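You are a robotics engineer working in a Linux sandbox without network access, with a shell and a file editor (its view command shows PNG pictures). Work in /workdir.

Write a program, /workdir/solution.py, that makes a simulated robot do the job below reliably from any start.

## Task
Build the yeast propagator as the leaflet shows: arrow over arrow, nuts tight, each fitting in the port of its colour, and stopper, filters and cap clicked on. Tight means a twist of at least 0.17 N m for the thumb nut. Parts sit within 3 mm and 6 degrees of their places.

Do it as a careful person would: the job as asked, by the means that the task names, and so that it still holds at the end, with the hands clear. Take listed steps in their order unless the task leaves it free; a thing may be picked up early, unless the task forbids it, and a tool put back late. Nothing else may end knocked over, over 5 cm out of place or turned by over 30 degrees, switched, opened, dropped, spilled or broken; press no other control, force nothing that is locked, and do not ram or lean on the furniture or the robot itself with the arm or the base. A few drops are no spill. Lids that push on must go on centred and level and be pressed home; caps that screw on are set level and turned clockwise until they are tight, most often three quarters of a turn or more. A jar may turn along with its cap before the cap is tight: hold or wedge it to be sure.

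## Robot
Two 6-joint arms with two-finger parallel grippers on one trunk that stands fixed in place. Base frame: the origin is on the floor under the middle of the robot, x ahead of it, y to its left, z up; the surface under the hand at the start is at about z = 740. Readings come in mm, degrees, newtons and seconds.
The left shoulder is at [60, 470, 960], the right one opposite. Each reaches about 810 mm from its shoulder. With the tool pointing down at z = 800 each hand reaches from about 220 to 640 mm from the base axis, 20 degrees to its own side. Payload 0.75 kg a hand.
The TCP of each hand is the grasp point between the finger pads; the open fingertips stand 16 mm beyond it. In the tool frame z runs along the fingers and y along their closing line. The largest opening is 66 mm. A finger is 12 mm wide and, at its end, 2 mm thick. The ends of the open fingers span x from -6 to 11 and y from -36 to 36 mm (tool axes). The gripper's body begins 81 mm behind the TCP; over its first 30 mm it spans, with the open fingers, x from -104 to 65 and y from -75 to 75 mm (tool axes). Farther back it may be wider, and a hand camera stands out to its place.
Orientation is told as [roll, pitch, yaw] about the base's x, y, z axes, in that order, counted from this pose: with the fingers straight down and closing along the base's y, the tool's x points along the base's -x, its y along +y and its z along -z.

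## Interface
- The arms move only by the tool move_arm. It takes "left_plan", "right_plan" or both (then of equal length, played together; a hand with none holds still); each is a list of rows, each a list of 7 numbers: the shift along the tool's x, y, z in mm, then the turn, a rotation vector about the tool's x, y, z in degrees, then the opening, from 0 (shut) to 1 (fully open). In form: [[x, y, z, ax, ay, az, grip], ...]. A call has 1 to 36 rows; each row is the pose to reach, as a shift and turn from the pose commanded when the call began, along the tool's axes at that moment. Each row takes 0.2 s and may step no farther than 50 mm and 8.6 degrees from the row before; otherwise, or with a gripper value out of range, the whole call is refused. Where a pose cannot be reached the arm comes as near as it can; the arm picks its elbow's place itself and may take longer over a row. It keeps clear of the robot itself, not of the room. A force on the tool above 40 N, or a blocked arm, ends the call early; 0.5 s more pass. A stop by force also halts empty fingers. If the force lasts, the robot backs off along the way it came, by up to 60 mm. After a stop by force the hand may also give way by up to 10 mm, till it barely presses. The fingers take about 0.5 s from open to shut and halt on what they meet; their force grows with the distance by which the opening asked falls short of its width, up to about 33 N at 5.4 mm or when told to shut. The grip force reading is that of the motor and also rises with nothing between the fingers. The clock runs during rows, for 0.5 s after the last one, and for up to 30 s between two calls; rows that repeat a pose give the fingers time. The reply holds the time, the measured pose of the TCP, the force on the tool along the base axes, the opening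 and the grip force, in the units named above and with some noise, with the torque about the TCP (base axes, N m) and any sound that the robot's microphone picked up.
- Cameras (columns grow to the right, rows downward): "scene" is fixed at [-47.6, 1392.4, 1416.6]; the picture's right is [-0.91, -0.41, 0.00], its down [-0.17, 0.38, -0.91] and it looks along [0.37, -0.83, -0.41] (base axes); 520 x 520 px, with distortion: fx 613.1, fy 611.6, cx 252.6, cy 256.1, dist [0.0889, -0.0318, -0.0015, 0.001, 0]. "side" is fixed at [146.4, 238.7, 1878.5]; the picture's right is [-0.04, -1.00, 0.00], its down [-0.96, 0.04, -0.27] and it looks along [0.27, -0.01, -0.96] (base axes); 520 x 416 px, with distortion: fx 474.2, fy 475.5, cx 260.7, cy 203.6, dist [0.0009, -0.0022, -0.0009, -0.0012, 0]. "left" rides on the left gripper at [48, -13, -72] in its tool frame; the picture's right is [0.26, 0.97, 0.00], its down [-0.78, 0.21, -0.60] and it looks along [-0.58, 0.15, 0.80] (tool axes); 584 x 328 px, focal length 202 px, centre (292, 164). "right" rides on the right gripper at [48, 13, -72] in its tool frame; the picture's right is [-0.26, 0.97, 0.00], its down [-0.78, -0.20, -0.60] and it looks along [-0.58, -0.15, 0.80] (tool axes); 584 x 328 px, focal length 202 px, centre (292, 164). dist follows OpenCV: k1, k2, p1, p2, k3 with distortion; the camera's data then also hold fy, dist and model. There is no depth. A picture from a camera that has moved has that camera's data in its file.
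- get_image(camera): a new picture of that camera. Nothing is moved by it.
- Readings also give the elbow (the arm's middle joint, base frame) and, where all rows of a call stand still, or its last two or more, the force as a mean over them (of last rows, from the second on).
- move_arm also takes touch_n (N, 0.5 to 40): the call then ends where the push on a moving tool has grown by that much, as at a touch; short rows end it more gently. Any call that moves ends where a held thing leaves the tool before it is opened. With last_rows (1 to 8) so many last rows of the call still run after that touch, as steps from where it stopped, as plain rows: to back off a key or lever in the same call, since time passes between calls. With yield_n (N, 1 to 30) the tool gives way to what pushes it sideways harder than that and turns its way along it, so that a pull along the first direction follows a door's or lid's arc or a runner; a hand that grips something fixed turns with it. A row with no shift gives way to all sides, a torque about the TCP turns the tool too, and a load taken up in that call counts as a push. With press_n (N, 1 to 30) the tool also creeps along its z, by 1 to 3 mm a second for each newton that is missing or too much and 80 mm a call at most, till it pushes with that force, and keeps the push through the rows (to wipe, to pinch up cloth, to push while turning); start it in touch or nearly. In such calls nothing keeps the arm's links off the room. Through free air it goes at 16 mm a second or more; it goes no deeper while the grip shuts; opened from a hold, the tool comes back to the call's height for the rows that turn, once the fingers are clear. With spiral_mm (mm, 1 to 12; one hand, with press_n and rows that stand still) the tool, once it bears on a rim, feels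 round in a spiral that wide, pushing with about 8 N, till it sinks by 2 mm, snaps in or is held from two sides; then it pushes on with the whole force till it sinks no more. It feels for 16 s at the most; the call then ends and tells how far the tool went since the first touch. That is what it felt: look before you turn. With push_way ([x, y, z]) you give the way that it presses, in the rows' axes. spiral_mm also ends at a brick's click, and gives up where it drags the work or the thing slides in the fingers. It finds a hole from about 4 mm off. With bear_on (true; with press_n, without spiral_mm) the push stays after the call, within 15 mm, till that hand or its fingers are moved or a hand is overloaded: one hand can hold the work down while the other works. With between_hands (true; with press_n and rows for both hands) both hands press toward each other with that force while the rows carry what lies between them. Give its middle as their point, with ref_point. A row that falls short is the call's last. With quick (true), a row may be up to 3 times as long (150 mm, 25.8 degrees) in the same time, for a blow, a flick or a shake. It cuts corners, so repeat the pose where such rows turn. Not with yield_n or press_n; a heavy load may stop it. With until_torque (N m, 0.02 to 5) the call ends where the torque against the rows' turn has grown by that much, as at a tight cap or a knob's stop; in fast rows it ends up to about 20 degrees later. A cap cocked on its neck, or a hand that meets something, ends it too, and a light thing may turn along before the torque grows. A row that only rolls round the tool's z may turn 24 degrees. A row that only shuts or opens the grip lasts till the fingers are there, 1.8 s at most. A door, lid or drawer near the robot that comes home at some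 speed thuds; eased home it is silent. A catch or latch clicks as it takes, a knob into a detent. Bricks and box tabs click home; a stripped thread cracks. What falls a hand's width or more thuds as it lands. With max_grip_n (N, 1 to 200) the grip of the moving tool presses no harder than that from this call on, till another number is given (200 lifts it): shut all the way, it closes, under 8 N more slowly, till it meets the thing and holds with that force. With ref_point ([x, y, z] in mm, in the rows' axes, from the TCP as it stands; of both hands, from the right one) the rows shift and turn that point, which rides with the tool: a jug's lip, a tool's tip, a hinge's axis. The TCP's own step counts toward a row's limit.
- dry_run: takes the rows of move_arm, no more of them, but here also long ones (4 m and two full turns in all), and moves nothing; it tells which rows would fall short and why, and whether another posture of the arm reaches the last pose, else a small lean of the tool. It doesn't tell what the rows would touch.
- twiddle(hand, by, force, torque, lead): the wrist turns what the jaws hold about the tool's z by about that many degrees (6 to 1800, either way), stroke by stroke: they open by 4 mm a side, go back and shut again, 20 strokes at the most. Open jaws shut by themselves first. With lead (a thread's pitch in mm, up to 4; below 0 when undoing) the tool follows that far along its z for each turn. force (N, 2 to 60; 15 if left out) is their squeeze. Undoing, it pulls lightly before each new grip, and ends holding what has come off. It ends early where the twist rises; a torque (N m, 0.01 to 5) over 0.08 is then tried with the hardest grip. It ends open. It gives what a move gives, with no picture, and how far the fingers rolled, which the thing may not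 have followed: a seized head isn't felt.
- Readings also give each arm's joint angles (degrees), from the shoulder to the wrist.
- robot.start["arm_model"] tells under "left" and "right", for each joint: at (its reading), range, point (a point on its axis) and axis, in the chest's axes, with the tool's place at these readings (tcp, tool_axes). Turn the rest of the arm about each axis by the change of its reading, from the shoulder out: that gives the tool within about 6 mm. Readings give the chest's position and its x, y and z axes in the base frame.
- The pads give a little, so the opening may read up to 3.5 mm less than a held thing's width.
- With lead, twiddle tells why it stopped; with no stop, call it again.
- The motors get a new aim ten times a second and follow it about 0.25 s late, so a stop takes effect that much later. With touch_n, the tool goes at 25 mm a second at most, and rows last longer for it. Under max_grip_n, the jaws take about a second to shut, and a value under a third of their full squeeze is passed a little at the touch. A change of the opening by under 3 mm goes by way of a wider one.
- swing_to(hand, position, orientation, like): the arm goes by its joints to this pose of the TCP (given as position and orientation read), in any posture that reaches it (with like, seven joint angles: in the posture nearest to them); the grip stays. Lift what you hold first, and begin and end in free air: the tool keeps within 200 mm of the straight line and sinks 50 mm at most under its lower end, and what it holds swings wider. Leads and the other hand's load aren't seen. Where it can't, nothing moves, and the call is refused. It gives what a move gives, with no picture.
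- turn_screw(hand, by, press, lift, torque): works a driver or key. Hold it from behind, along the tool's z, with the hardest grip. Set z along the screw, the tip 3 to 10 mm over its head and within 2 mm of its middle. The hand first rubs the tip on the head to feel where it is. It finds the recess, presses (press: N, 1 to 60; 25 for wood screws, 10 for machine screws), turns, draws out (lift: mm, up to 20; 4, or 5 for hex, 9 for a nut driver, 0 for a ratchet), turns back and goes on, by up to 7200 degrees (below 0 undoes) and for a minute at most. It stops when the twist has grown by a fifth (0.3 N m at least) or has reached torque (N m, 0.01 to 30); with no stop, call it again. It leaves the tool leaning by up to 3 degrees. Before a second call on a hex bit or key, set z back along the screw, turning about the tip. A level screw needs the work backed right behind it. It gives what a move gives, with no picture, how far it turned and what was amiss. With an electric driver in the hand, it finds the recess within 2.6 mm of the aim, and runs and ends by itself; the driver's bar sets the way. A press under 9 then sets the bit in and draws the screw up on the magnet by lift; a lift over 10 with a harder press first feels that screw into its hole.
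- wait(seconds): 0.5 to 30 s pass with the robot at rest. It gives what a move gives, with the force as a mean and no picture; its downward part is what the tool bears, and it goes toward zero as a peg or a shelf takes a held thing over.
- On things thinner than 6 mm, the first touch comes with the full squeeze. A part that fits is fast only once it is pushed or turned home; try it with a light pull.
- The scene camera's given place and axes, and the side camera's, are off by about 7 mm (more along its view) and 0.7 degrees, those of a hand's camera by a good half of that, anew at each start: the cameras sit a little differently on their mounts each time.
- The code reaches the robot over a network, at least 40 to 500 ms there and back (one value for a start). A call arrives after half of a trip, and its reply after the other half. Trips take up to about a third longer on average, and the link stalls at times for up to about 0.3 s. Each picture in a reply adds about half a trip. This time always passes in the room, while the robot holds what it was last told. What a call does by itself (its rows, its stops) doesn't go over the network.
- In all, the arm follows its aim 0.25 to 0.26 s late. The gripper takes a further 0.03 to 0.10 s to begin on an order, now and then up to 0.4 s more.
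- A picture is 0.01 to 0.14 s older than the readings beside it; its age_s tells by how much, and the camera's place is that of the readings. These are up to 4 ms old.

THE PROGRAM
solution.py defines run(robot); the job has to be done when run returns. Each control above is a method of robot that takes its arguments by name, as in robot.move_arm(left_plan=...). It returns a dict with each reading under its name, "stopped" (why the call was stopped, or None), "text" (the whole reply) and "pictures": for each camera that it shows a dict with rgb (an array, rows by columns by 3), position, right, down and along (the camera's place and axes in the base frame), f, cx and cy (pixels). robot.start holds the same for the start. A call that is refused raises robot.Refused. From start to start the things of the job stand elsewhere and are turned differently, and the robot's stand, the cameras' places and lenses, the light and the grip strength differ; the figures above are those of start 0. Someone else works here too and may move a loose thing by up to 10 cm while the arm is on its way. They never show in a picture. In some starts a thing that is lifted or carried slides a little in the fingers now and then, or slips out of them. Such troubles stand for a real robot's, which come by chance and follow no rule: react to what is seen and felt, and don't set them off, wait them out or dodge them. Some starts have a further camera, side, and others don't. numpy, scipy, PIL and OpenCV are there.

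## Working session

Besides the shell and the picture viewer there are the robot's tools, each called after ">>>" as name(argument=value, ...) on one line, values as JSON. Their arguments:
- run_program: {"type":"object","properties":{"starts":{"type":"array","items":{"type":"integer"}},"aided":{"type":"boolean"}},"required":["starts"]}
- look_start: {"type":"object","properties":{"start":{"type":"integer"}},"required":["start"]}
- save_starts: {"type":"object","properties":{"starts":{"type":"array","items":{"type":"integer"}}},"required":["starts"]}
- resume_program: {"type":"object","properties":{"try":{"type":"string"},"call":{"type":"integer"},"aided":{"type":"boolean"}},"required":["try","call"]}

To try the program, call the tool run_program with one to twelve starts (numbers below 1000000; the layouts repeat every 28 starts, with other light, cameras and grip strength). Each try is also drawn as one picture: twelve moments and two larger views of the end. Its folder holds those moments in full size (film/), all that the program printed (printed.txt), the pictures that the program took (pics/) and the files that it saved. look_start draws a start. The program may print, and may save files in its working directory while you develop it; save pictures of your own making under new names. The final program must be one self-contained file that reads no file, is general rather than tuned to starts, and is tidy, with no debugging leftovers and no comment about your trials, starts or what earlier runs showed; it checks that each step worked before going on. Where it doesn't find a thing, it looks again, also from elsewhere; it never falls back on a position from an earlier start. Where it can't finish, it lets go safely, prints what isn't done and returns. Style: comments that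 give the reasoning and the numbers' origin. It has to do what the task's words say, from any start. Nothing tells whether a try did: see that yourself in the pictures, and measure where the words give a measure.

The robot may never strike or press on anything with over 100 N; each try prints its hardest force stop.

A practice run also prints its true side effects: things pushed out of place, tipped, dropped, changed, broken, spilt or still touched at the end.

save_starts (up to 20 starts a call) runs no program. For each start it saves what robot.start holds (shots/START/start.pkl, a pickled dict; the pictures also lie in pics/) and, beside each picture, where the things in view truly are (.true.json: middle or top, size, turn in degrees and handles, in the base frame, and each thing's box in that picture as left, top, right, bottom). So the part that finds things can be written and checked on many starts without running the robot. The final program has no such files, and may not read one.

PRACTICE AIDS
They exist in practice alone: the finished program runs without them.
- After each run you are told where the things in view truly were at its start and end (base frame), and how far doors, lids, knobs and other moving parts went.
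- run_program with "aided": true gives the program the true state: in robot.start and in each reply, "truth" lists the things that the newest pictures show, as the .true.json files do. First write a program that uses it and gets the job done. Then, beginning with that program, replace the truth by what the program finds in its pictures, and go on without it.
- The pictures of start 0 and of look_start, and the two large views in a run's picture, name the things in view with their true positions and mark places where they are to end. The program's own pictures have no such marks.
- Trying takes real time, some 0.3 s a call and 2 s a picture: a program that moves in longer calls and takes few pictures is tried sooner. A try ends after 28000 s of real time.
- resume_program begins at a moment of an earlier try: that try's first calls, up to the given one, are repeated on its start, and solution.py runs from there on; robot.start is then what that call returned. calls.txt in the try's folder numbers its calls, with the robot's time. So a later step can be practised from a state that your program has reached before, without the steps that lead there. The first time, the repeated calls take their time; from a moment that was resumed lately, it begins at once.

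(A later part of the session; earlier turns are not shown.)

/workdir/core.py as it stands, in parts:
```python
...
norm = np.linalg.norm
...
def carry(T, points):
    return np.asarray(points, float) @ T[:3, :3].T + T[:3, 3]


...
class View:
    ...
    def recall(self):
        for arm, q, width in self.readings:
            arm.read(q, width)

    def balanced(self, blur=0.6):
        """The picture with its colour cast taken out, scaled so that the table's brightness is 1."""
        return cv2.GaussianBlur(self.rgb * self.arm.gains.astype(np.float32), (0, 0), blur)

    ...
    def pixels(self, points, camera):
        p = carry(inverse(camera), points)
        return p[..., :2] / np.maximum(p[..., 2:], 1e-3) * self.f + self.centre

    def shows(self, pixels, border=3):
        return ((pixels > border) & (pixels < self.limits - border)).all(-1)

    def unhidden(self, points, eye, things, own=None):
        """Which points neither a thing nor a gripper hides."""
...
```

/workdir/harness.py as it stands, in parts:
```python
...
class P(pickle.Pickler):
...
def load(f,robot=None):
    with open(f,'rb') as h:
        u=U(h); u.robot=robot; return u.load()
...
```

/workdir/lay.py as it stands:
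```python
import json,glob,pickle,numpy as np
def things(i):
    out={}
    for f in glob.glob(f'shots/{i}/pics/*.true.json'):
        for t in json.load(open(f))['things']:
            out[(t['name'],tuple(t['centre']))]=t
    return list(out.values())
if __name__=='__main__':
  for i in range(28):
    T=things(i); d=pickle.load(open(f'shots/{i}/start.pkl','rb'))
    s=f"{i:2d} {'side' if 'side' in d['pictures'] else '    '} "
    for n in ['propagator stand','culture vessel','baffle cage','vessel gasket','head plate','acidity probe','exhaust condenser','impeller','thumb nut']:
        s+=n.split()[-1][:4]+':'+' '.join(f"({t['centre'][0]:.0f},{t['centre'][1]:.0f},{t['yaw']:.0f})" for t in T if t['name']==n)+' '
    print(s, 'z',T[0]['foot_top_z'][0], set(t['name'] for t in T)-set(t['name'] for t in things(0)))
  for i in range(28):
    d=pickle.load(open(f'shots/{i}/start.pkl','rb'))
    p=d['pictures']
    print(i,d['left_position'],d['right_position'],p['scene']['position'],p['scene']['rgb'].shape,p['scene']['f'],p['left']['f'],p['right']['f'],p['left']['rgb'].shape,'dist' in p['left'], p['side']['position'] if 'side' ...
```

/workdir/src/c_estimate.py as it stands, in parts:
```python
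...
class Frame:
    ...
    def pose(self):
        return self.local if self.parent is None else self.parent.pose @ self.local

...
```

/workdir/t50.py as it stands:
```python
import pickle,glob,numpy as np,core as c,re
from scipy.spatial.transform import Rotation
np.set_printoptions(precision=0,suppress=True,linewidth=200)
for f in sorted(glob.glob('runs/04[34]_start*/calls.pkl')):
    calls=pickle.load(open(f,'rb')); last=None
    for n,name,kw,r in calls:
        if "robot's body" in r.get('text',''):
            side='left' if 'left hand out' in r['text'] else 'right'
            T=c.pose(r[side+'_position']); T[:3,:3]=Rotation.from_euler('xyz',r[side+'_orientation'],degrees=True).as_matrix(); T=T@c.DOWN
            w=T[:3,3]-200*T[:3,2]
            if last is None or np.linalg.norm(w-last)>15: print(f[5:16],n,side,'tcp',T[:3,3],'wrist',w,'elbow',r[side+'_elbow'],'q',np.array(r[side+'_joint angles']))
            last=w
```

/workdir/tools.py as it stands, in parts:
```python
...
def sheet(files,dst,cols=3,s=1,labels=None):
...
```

View /workdir/start0/pics/000_scene.png

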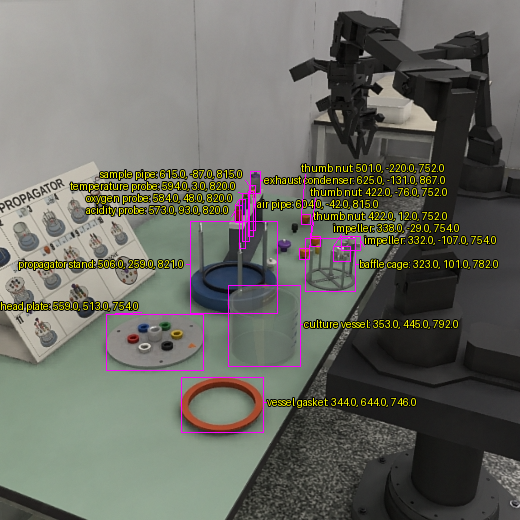

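```bash
cd /workdir; cat >> t50.py <<'E'
E
python - <<'E'
import pickle,glob,numpy as np,core as c,re,json
from scipy.spatial.transform import Rotation
np.set_printoptions(precision=0,suppress=True,linewidth=200)
for f in sorted(glob.glob('runs/0*_start*/calls.pkl')):
    try: calls=pickle.load(open(f,'rb'))
    except Exception: continue
    last=None
    for n,name,kw,r in calls:
        if "robot's body" in r.get('text',''):
            side='left' if 'left hand out' in r['text'] else 'right'
            T=c.pose(r[side+'_position']); T[:3,:3]=Rotation.from_euler('xyz',r[side+'_orientation'],degrees=True).as_matrix(); T=T@c.DOWN
            w=T[:3,3]-200*T[:3,2]
            if last is None or np.linalg.norm(w-last)>15:
                out=[]
                for s in (c.PALM,c.LENS):
                    p=c.carry(T,s.skin); p=p[p[:,2]<900]
                    if len(p): out.append(p[p[:,0].argmin()])
                print(f[5:16],n,side,'tcp',T[:3,3],out)
            last=w
j=json.load(open('start0/pics/000_side.json')); print(j)
E
```

```text
039_start51 1047 right tcp [298.  82. 780.] [array([157.,  65., 899.]), array([218.,  21., 845.])]
039_start51 1051 right tcp [272.  84. 829.] [array([137.,  72., 865.]), array([189.,  30., 897.])]
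041_start55 1520 right tcp [277.  37. 774.] [array([145., -40., 898.]), array([163., -23., 812.])]
044_start53 658 left tcp [255. -36. 762.] [array([ 145., -109.,  883.]), array([250.,  -7., 878.])]
044_start57 1049 left tcp [268.  10. 769.] [array([125.,   3., 875.]), array([267.,  34., 887.])]
044_start58 409 right tcp [288.  18. 762.] [array([152.,  37., 875.]), array([287., -18., 876.])]
044_start60 366 left tcp [273. 137. 764.] [array([152., 205., 876.]), array([254., 101., 876.])]
{'position': [146.4, 238.7, 1878.5], 'right': [-0.0387, -0.9993, 0.0], 'down': [-0.9635, 0.0373, -0.2652], 'along': [0.265, -0.0103, -0.9642], 'f': 474.2, 'cx': 260.7, 'cy': 203.6, 'fy': 475.5, 'dist': [0.0009, -0.0022, -0.0009, -0.0012, 0], 'model': 'radial', 'age_s': 0.068}
```

View /workdir/start0/pics/000_side.png

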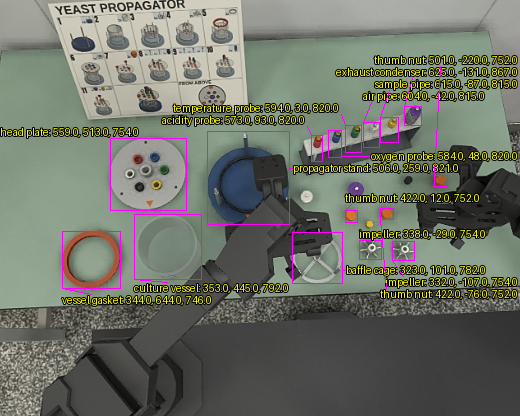

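```bash
cd /workdir; for x in "52 381 408" "54 263 294" "54 306 334" "54 347 379" "55 523 553" "55 569 730" "59 362 392" "59 404 431" "62 213 244" "62 573 643"; do set -- $x; echo "== $x"; W=200 ./lg 044_start$1 $2 $3 | grep -E "choose|locate|CHECK|TROUBLE" | head -${N:-7}; done; ls runs/044_start52/snap | head -80 | tr '\n' ' '
```

```text
== 52 381 408
 390 locate sample pipe [[1.39 .74]]
 390 CHECKPOINT sample pipe t 629.8 real 476
 391 choose left sample pipe [inf inf inf inf 30.3]
 391 choose right sample pipe [inf inf inf inf inf]
 391 TROUBLE Trouble('neither hand gets at the sample pipe')
 394 choose left sample pipe [inf inf inf inf 30.3]
 394 choose right sample pipe [inf inf inf inf inf]
== 54 263 294
 276 locate oxygen probe [[1.59 .83] [1.51 .68]]
 276 CHECKPOINT oxygen probe t 442.0 real 311
 277 choose left oxygen probe [inf inf inf inf inf]
 277 choose right oxygen probe [inf inf inf inf 49.81]
 277 TROUBLE Trouble('neither hand gets at the oxygen probe')
 280 choose left oxygen probe [inf inf inf inf inf]
 280 choose right oxygen probe [inf inf inf inf 49.81]
== 54 306 334
 315 locate sample pipe [[1.17 .58]]
 315 CHECKPOINT sample pipe t 519.1 real 350
 316 choose left sample pipe [inf inf inf inf inf]
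 316 choose right sample pipe [inf inf inf inf inf]
 316 TROUBLE Trouble('neither hand gets at the sample pipe')
 320 choose left sample pipe [inf inf inf inf inf]
 320 choose right sample pipe [inf inf inf inf inf]
== 54 347 379
 360 locate condenser [[.97 .8] [.86 .68] [.73 .37]]
 360 CHECKPOINT condenser t 600.7 real 392
 361 choose left condenser [181.8 234.31 109.01 138.9]
 361 choose right condenser [inf inf inf 40.64]
 361 TROUBLE Trouble('neither hand gets at the condenser')
 364 choose left condenser [181.8 234.31 109.01 138.9]
 364 choose right condenser [inf inf inf 40.64]
== 55 523 553
 535 locate condenser [[1.08 .73] [.82 .39] [.87 .44]]
 535 CHECKPOINT condenser t 1015.1 real 712
 536 choose left condenser [inf inf inf inf]
 536 choose right condenser [inf inf inf 31.74]
 536 TROUBLE Trouble('neither hand gets at the condenser')
 539 choose left condenser [inf inf inf inf]
 539 choose right condenser [inf inf inf 31.74]
== 55 569 730
 581 locate air pipe [[1.08 .24] [.98 .25] [1.06 .24]]
 621 locate air pipe [[1.68 .33] [1.67 .19] [1.66 .09] [1.66 .21]]
 621 TROUBLE Trouble('the air pipe is nowhere to be seen')
 630 locate air pipe [[1.03 .26] [.94 .3] [.98 .24] [.74 .25]]
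 670 locate air pipe [[1.67 .32] [1.66 .19] [1.65 .13] [1.65 .22]]
 670 TROUBLE Trouble('the air pipe is nowhere to be seen')
 679 locate air pipe [[1.05 .22] [.93 .24] [.97 .27]]
== 59 362 392
 374 locate sample pipe [[1.39 .8] [1.13 .74]]
 374 CHECKPOINT sample pipe t 632.0 real 439
 375 choose left sample pipe [157.74 176.98 184.88 159.7 122.21]
 375 choose right sample pipe [inf inf inf inf inf]
 375 TROUBLE Trouble('neither hand gets at the sample pipe')
 378 choose left sample pipe [157.74 176.98 184.88 159.7 122.21]
 378 choose right sample pipe [inf inf inf inf inf]
== 59 404 431
 413 locate acidity probe [[1.03 .46] [.8 .35]]
 413 CHECKPOINT acidity probe t 709.0 real 478
 414 choose left acidity probe [inf inf inf 127.48 213.81]
 414 choose right acidity probe [inf inf inf inf inf]
 414 TROUBLE Trouble('neither hand gets at the acidity probe')
 417 choose left acidity probe [inf inf inf 127.48 213.81]
 417 choose right acidity probe [inf inf inf inf inf]
== 62 213 244
 226 locate oxygen probe [[1.64 .6] [1.63 .54]]
 226 CHECKPOINT oxygen probe t 302.4 real 250
 227 choose left oxygen probe [inf inf inf 90.25 50.31]
 227 choose right oxygen probe [inf inf inf inf inf]
 227 TROUBLE Trouble('neither hand gets at the oxygen probe')
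 230 choose left oxygen probe [inf inf inf 90.25 50.31]
 230 choose right oxygen probe [inf inf inf inf inf]
== 62 573 643
 587 locate condenser [[.81 .39] [.6 .3] [.77 .32] [.7 .39]]
 626 locate condenser [[.83 .41] [.75 .34] [1.0 .63]]
 626 CHECKPOINT condenser t 1113.0 real 724
 626 choose left condenser [inf inf 133.18 124.55]
 626 choose right condenser [inf inf inf inf]
 626 TROUBLE Trouble('neither hand gets at the condenser')
 629 choose left condenser [inf inf 133.18 124.55]
0042.pkl 0044.pkl 0046.pkl 0051.pkl 0055.pkl 0059.pkl 0071.pkl 0084.pkl 0087.pkl 0089.pkl 0094.pkl 0098.pkl 0102.pkl 0109.pkl 0112.pkl 0121.pkl 0123.pkl 0125.pkl 0130.pkl 0134.pkl 0138.pkl 0143.pkl 0148.pkl 0150.pkl 0152.pkl 0157.pkl 0161.pkl 0165.pkl 0174.pkl 0179.pkl 0183.pkl 0185.pkl 0194.pkl 0211.pkl 0214.pkl 0216.pkl 0221.pkl 0227.pkl 0233.pkl 0237.pkl 0242.pkl 0248.pkl 0254.pkl 0259.pkl 0273.pkl 0276.pkl 0278.pkl 0285.pkl 0291.pkl 0297.pkl 0301.pkl 0305.pkl 0310.pkl 0313.pkl 0319.pkl 0324.pkl 0330.pkl 0336.pkl 0341.pkl 0348.pkl 0352.pkl 0357.pkl 0360.pkl 0365.pkl 0369.pkl 0371.pkl 0380.pkl 0390.pkl 0414.pkl 0416.pkl 0421.pkl 0435.pkl 0437.pkl 0439.pkl 0446.pkl 0452.pkl 0458.pkl 0462.pkl 0474.pkl 0480.pkl 
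```

```bash
cd /workdir; python - <<'E'
import pickle,glob,numpy as np,core as c,re,json
from scipy.spatial.transform import Rotation
np.set_printoptions(precision=0,suppress=True,linewidth=200)
skin=np.vstack([c.PALM.skin,c.LENS.skin]); print(len(skin))
res=[]
for f in sorted(glob.glob('runs/0[34]*_start*/calls.pkl')):
    try: calls=pickle.load(open(f,'rb'))
    except Exception: continue
    for n,name,kw,r in calls:
        if 'left_position' not in r: continue
        for side in ('left','right'):
            if r[side+'_position'][0]>400: continue
            T=c.pose(r[side+'_position']); T[:3,:3]=Rotation.from_euler('xyz',r[side+'_orientation'],degrees=True).as_matrix(); T=T@c.DOWN
            p=c.carry(T,skin); g=np.maximum(p[:,0]-160,p[:,2]-885); k=g.argmin()
            if g[k]<12: res.append((g[k],f[5:16],n,side,T[:3,3],p[k],"robot's body" in r['text']))
res.sort(key=lambda r:r[0]); seen=set()
for r in res:
    key=(r[1],r[3],r[6])
    if key not in seen: seen.add(key); print(round(r[0]),*r[1:])
E
```

```text
952
-32 044_start57 1046 left [266.  11. 778.] [128.   6. 849.] False
-31 044_start57 1098 left [266.  12. 770.] [129.   8. 850.] True
-25 039_start51 1069 right [263.  87. 831.] [135.  77. 856.] False
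-25 039_start51 1063 right [263.  82. 831.] [135.  74. 857.] True
-18 044_start53 679 left [250. -34. 776.] [ 142. -104.  863.] False
-13 044_start53 717 left [256. -37. 763.] [ 146. -109.  872.] True
-9 044_start60 411 left [271. 135. 783.] [151. 202. 876.] False
-9 044_start60 378 left [272. 138. 763.] [151. 204. 876.] True
-8 044_start58 411 right [288.  18. 762.] [152.  37. 875.] False
-8 044_start58 409 right [288.  18. 762.] [152.  37. 875.] True
-8 041_start55 1524 right [277.  45. 801.] [152.  32. 864.] False
-7 041_start55 1520 right [277.  37. 774.] [153.  25. 839.] True
-7 044_start52 770 left [279.  33. 831.] [153.  48. 874.] False
11 043_start57 543 right [252.  25. 827.] [171.  -2. 891.] False
```

```bash
cd /workdir; cat t43.py; cat show.py | head -40; W=220 ./lg 044_start52 422 470 | grep -vE " [lr] off|travel" | head -40; W=220 ./lg 044_start57 628 700 | grep -E "locate"; W=220 ./lg 044_start58 486 600 | grep -E "locate"; ls runs/044_start57/snap | awk '$1>"0628" && $1<"0700"' | tr '\n' ' ';  ls runs/044_start58/snap | awk '$1>"0486" && $1<"0560"' | tr '\n' ' '; ls runs/044_start55/snap | awk '$1>"0569" && $1<"0730"' | tr '\n' ' '
```

```text
import harness,core as c,numpy as np,cv2,time
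from core import *
c.log=lambda *a:print(*map(harness.fmt,a))
job,views=harness.load('runs/039_start46/snap/0953.pkl')
[v.__dict__.pop('image',0) for v in views]
th=job.parts['oxygen probe']; print(th.pose[:3,3])
t=time.time(); print(job.locate(Plan(views),th,th.pose[:3,3]),th.middle,th.pose[:3,2],time.time()-t)
for a in job.both: a.read(a.solve(PARKED[a.side])[0],OPEN)
for r in job.relays(th,45): print(r[0],r[2].side)
"""show.py run call[,call..] [crop:thing] : snapshots with the model drawn over them"""
import sys,glob,harness,numpy as np,cv2
import core as c
from tools import sheet
from dv import crop
def get(run,n,study=True):
    f=glob.glob(f'runs/{run}*/snap/{n:04d}.pkl'); k=-1
    if not f: f=glob.glob(f'runs/{run}*/snap/{n+1:04d}.pkl'); k=0
    rig,x=harness.load(f[0]); vs,wary=x if isinstance(x,tuple) else ([x],())
    for v in vs: v.__dict__.pop('image',None)
    if study: rig.shares=c.study(vs,wary)
    return rig,vs[k]
def overlay(v,s=1.5,gain=130,box=None,dots=True):
    im=(v.balanced(0.2)[...,::-1]*gain).clip(0,255).astype(np.uint8); im=cv2.resize(im,None,fx=s,fy=s,interpolation=cv2.INTER_CUBIC)
    for t in v.world.things if dots else []:
        if len(t.shape.edges) and c.carry(c.inverse(v.arm.camera.pose),t.middle)[2]>-t.shape.size:
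            for p in v.edge_points(t,t.pose,v.arm.camera.pose)[0]: cv2.circle(im,tuple(np.round(((p+.5)*s-.5)*16).astype(int)),12,(0,255,255) if t.parent not in [a.tool for a in v.world.arms] else (255,0,255),-1,cv2.LINE_AA,4)
    if box: im=im[int(box[1]*s):int(box[3]*s),int(box[0]*s):int(box[2]*s)]
    return im
if __name__=='__main__':
    run=sys.argv[1]; ns=[int(x) for x in sys.argv[2].split(',')]; o=dict(a.split('=') for a in sys.argv[3:]); ims=[]; lab=[]
    for n in ns:
        rig,v=get(run,n,int(o.get('study',1)))
        for dots in {'0':[0],'1':[1],'2':[0,1]}[o.get('dots','1')]:
            if 'crop' in o: ims.append(crop(v,rig.parts[o['crop']],int(o.get('size',380)),things=v.world.things,dots=dots,rad=float(o.get('rad',0)) or None,pad=float(o.get('pad',1.15))))
            else: ims.append(overlay(v,float(o.get('s',1.3)),box=eval(o.get('box','None')),dots=dots))
            lab.append(f'{n} {v.arm.side}')
    sheet(ims,'v/a.png',int(o.get('cols',4 if 'crop' in o else 2)),1,lab)
 422 DROP acidity probe [338.88 21.32 884.73]
 423 TEXT move_arm heard: thud
 435 locate acidity probe [[1.55 .46]]
 435 CHECKPOINT acidity probe t 717.0 real 524
 435 choose left acidity probe [.53]
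 435 choose right acidity probe [inf inf 8.93 inf inf]
 437 look l acidity probe:0.51 nut 2:0.16 exhaust filter:0.28 nut 1:0.09 cap:0.1
 439 look l acidity probe:0.45 nut 2:0.27 cap:0.22
 441 down left off [1.19 -1.14 .13] [-.1 -.36 .08] F [.6 -.5 1.9] run [.81 1.46 .9 -2. -3.1 2.] [-.2 .2 -15.] [-1.6 1. .4]
 443 down left off [.12 -.65 .1] [-.12 .05 -.05] F [-.5 -2.0 2.2] run [.81 1.46 .9 -2. -3.1 2.] [-.2 .2 -15.] [-1.6 1. .4]
 444 closed left acidity probe 16.5 33.3 at [.5 .35 -.09]
 446 look l acidity probe:0.49 cap:0.24
 446 CHECKPOINT acidity probe t 733.9 real 536
 446 meet [340.02 8.91 938.5]
 452 look l acidity probe:0.27
 458 look lr acidity probe:0.33 air filter:0.13
 458 REFUSED swing_to it found no way there; nothing moved
 460 down right off [.79 .68 .29] [-.19 -.39 -.07] F [1.0 .7 2.2] run [.88 .9 .9 2.86 2. -2.77] [-.2 -. -14.8] [-1.7 -.5 -1.8]
 462 look lr acidity probe:0.35
 463 closed right acidity probe .0 25.6 at [-1.78 1.72 .]
 463 TROUBLE Trouble('the fingers closed to .0 mm on the acidity probe')
 467 meet [340.02 8.89 938.49]
 641 locate oxygen probe [[.7 .35] [.59 .3] [.67 .28] [.69 .29]]
 681 locate oxygen probe [[.98 .2] [.89 .2] [.89 .1] [.88 .14]]
 690 locate oxygen probe [[.73 .34] [.76 .27] [.79 .33] [.74 .28]]
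 498 locate condenser [[.5 .34] [.57 .25] [.66 .43]]
 511 locate condenser [[.25 .23] [.28 .29] [.32 .23] [.35 .3]]
 551 locate condenser [[1.52 .37] [1.32 .31]]
 560 locate condenser [[.3 .24] [.29 .25] [.33 .19] [.24 .26]]
 596 locate condenser [[1.52 .34] [1.36 .3]]
0641.pkl 0681.pkl 0690.pkl 0498.pkl 0501.pkl 0511.pkl 0551.pkl 0581.pkl 0621.pkl 0630.pkl 0670.pkl 0679.pkl 0719.pkl 
```

```bash
cd /workdir; cat > t51.py <<'E'
import harness,core as c,numpy as np,cv2,time,sys
from core import *
from tools import sheet
from dv import crop
c.log=lambda *a:print(*map(harness.fmt,a))
cases=[('52',435,'acidity probe',(424,16)),('57',641,'oxygen probe',(264,27)),('58',498,'condenser',(437,-136)),('58',551,'condenser',(437,-136)),('55',581,'air pipe',(273,-10)),('62',587,'condenser',(509,119))]
ims=[];lab=[]
for s,n,name,p in cases:
    job,views=harness.load(f'runs/044_start{s}/snap/{n:04d}.pkl')
    [v.__dict__.pop('image',0) for v in views]
    best=[]
    for v in views:
        v.recall(); cam=v.arm.camera.pose; P=np.array([*p,748.]); px=v.pixels(P,cam)
        if v.shows(px,20) and v.unhidden(P[None],cam[:3,3],job.world.things)[0]: best.append((norm(P-cam[:3,3]),px,v))
    best.sort(key=lambda b:b[0])
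    for d,px,v in (best+best+best)[:3]:
        r=85*202/d; M=np.array([[150/r,0,150-px[0]*150/r],[0,150/r,150-px[1]*150/r]])
        ims.append(cv2.warpAffine((v.balanced(.2)[...,::-1]*130).clip(0,255).astype(np.uint8),M,(300,300),flags=cv2.INTER_CUBIC)); lab.append(f'{s} {n} {d:.0f}')
sheet(ims,'v/a.png',6,1,lab)
E
python t51.py
```

```text
(no output)
```

View /workdir/v/a.png

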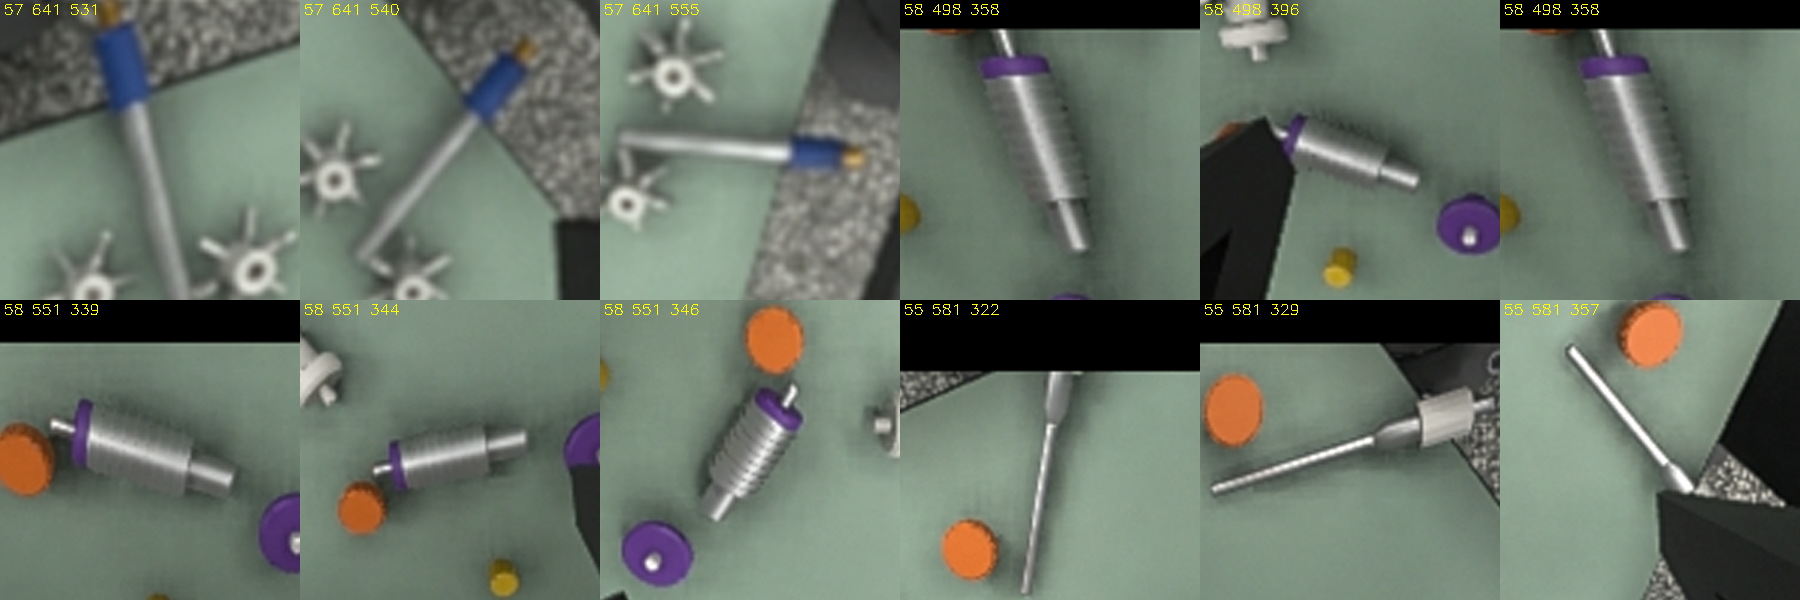

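```bash
cd /workdir; python show.py 044_start52 437,439,446,452,457,458 s=1.1 cols=3
```

```text
(no output)
```

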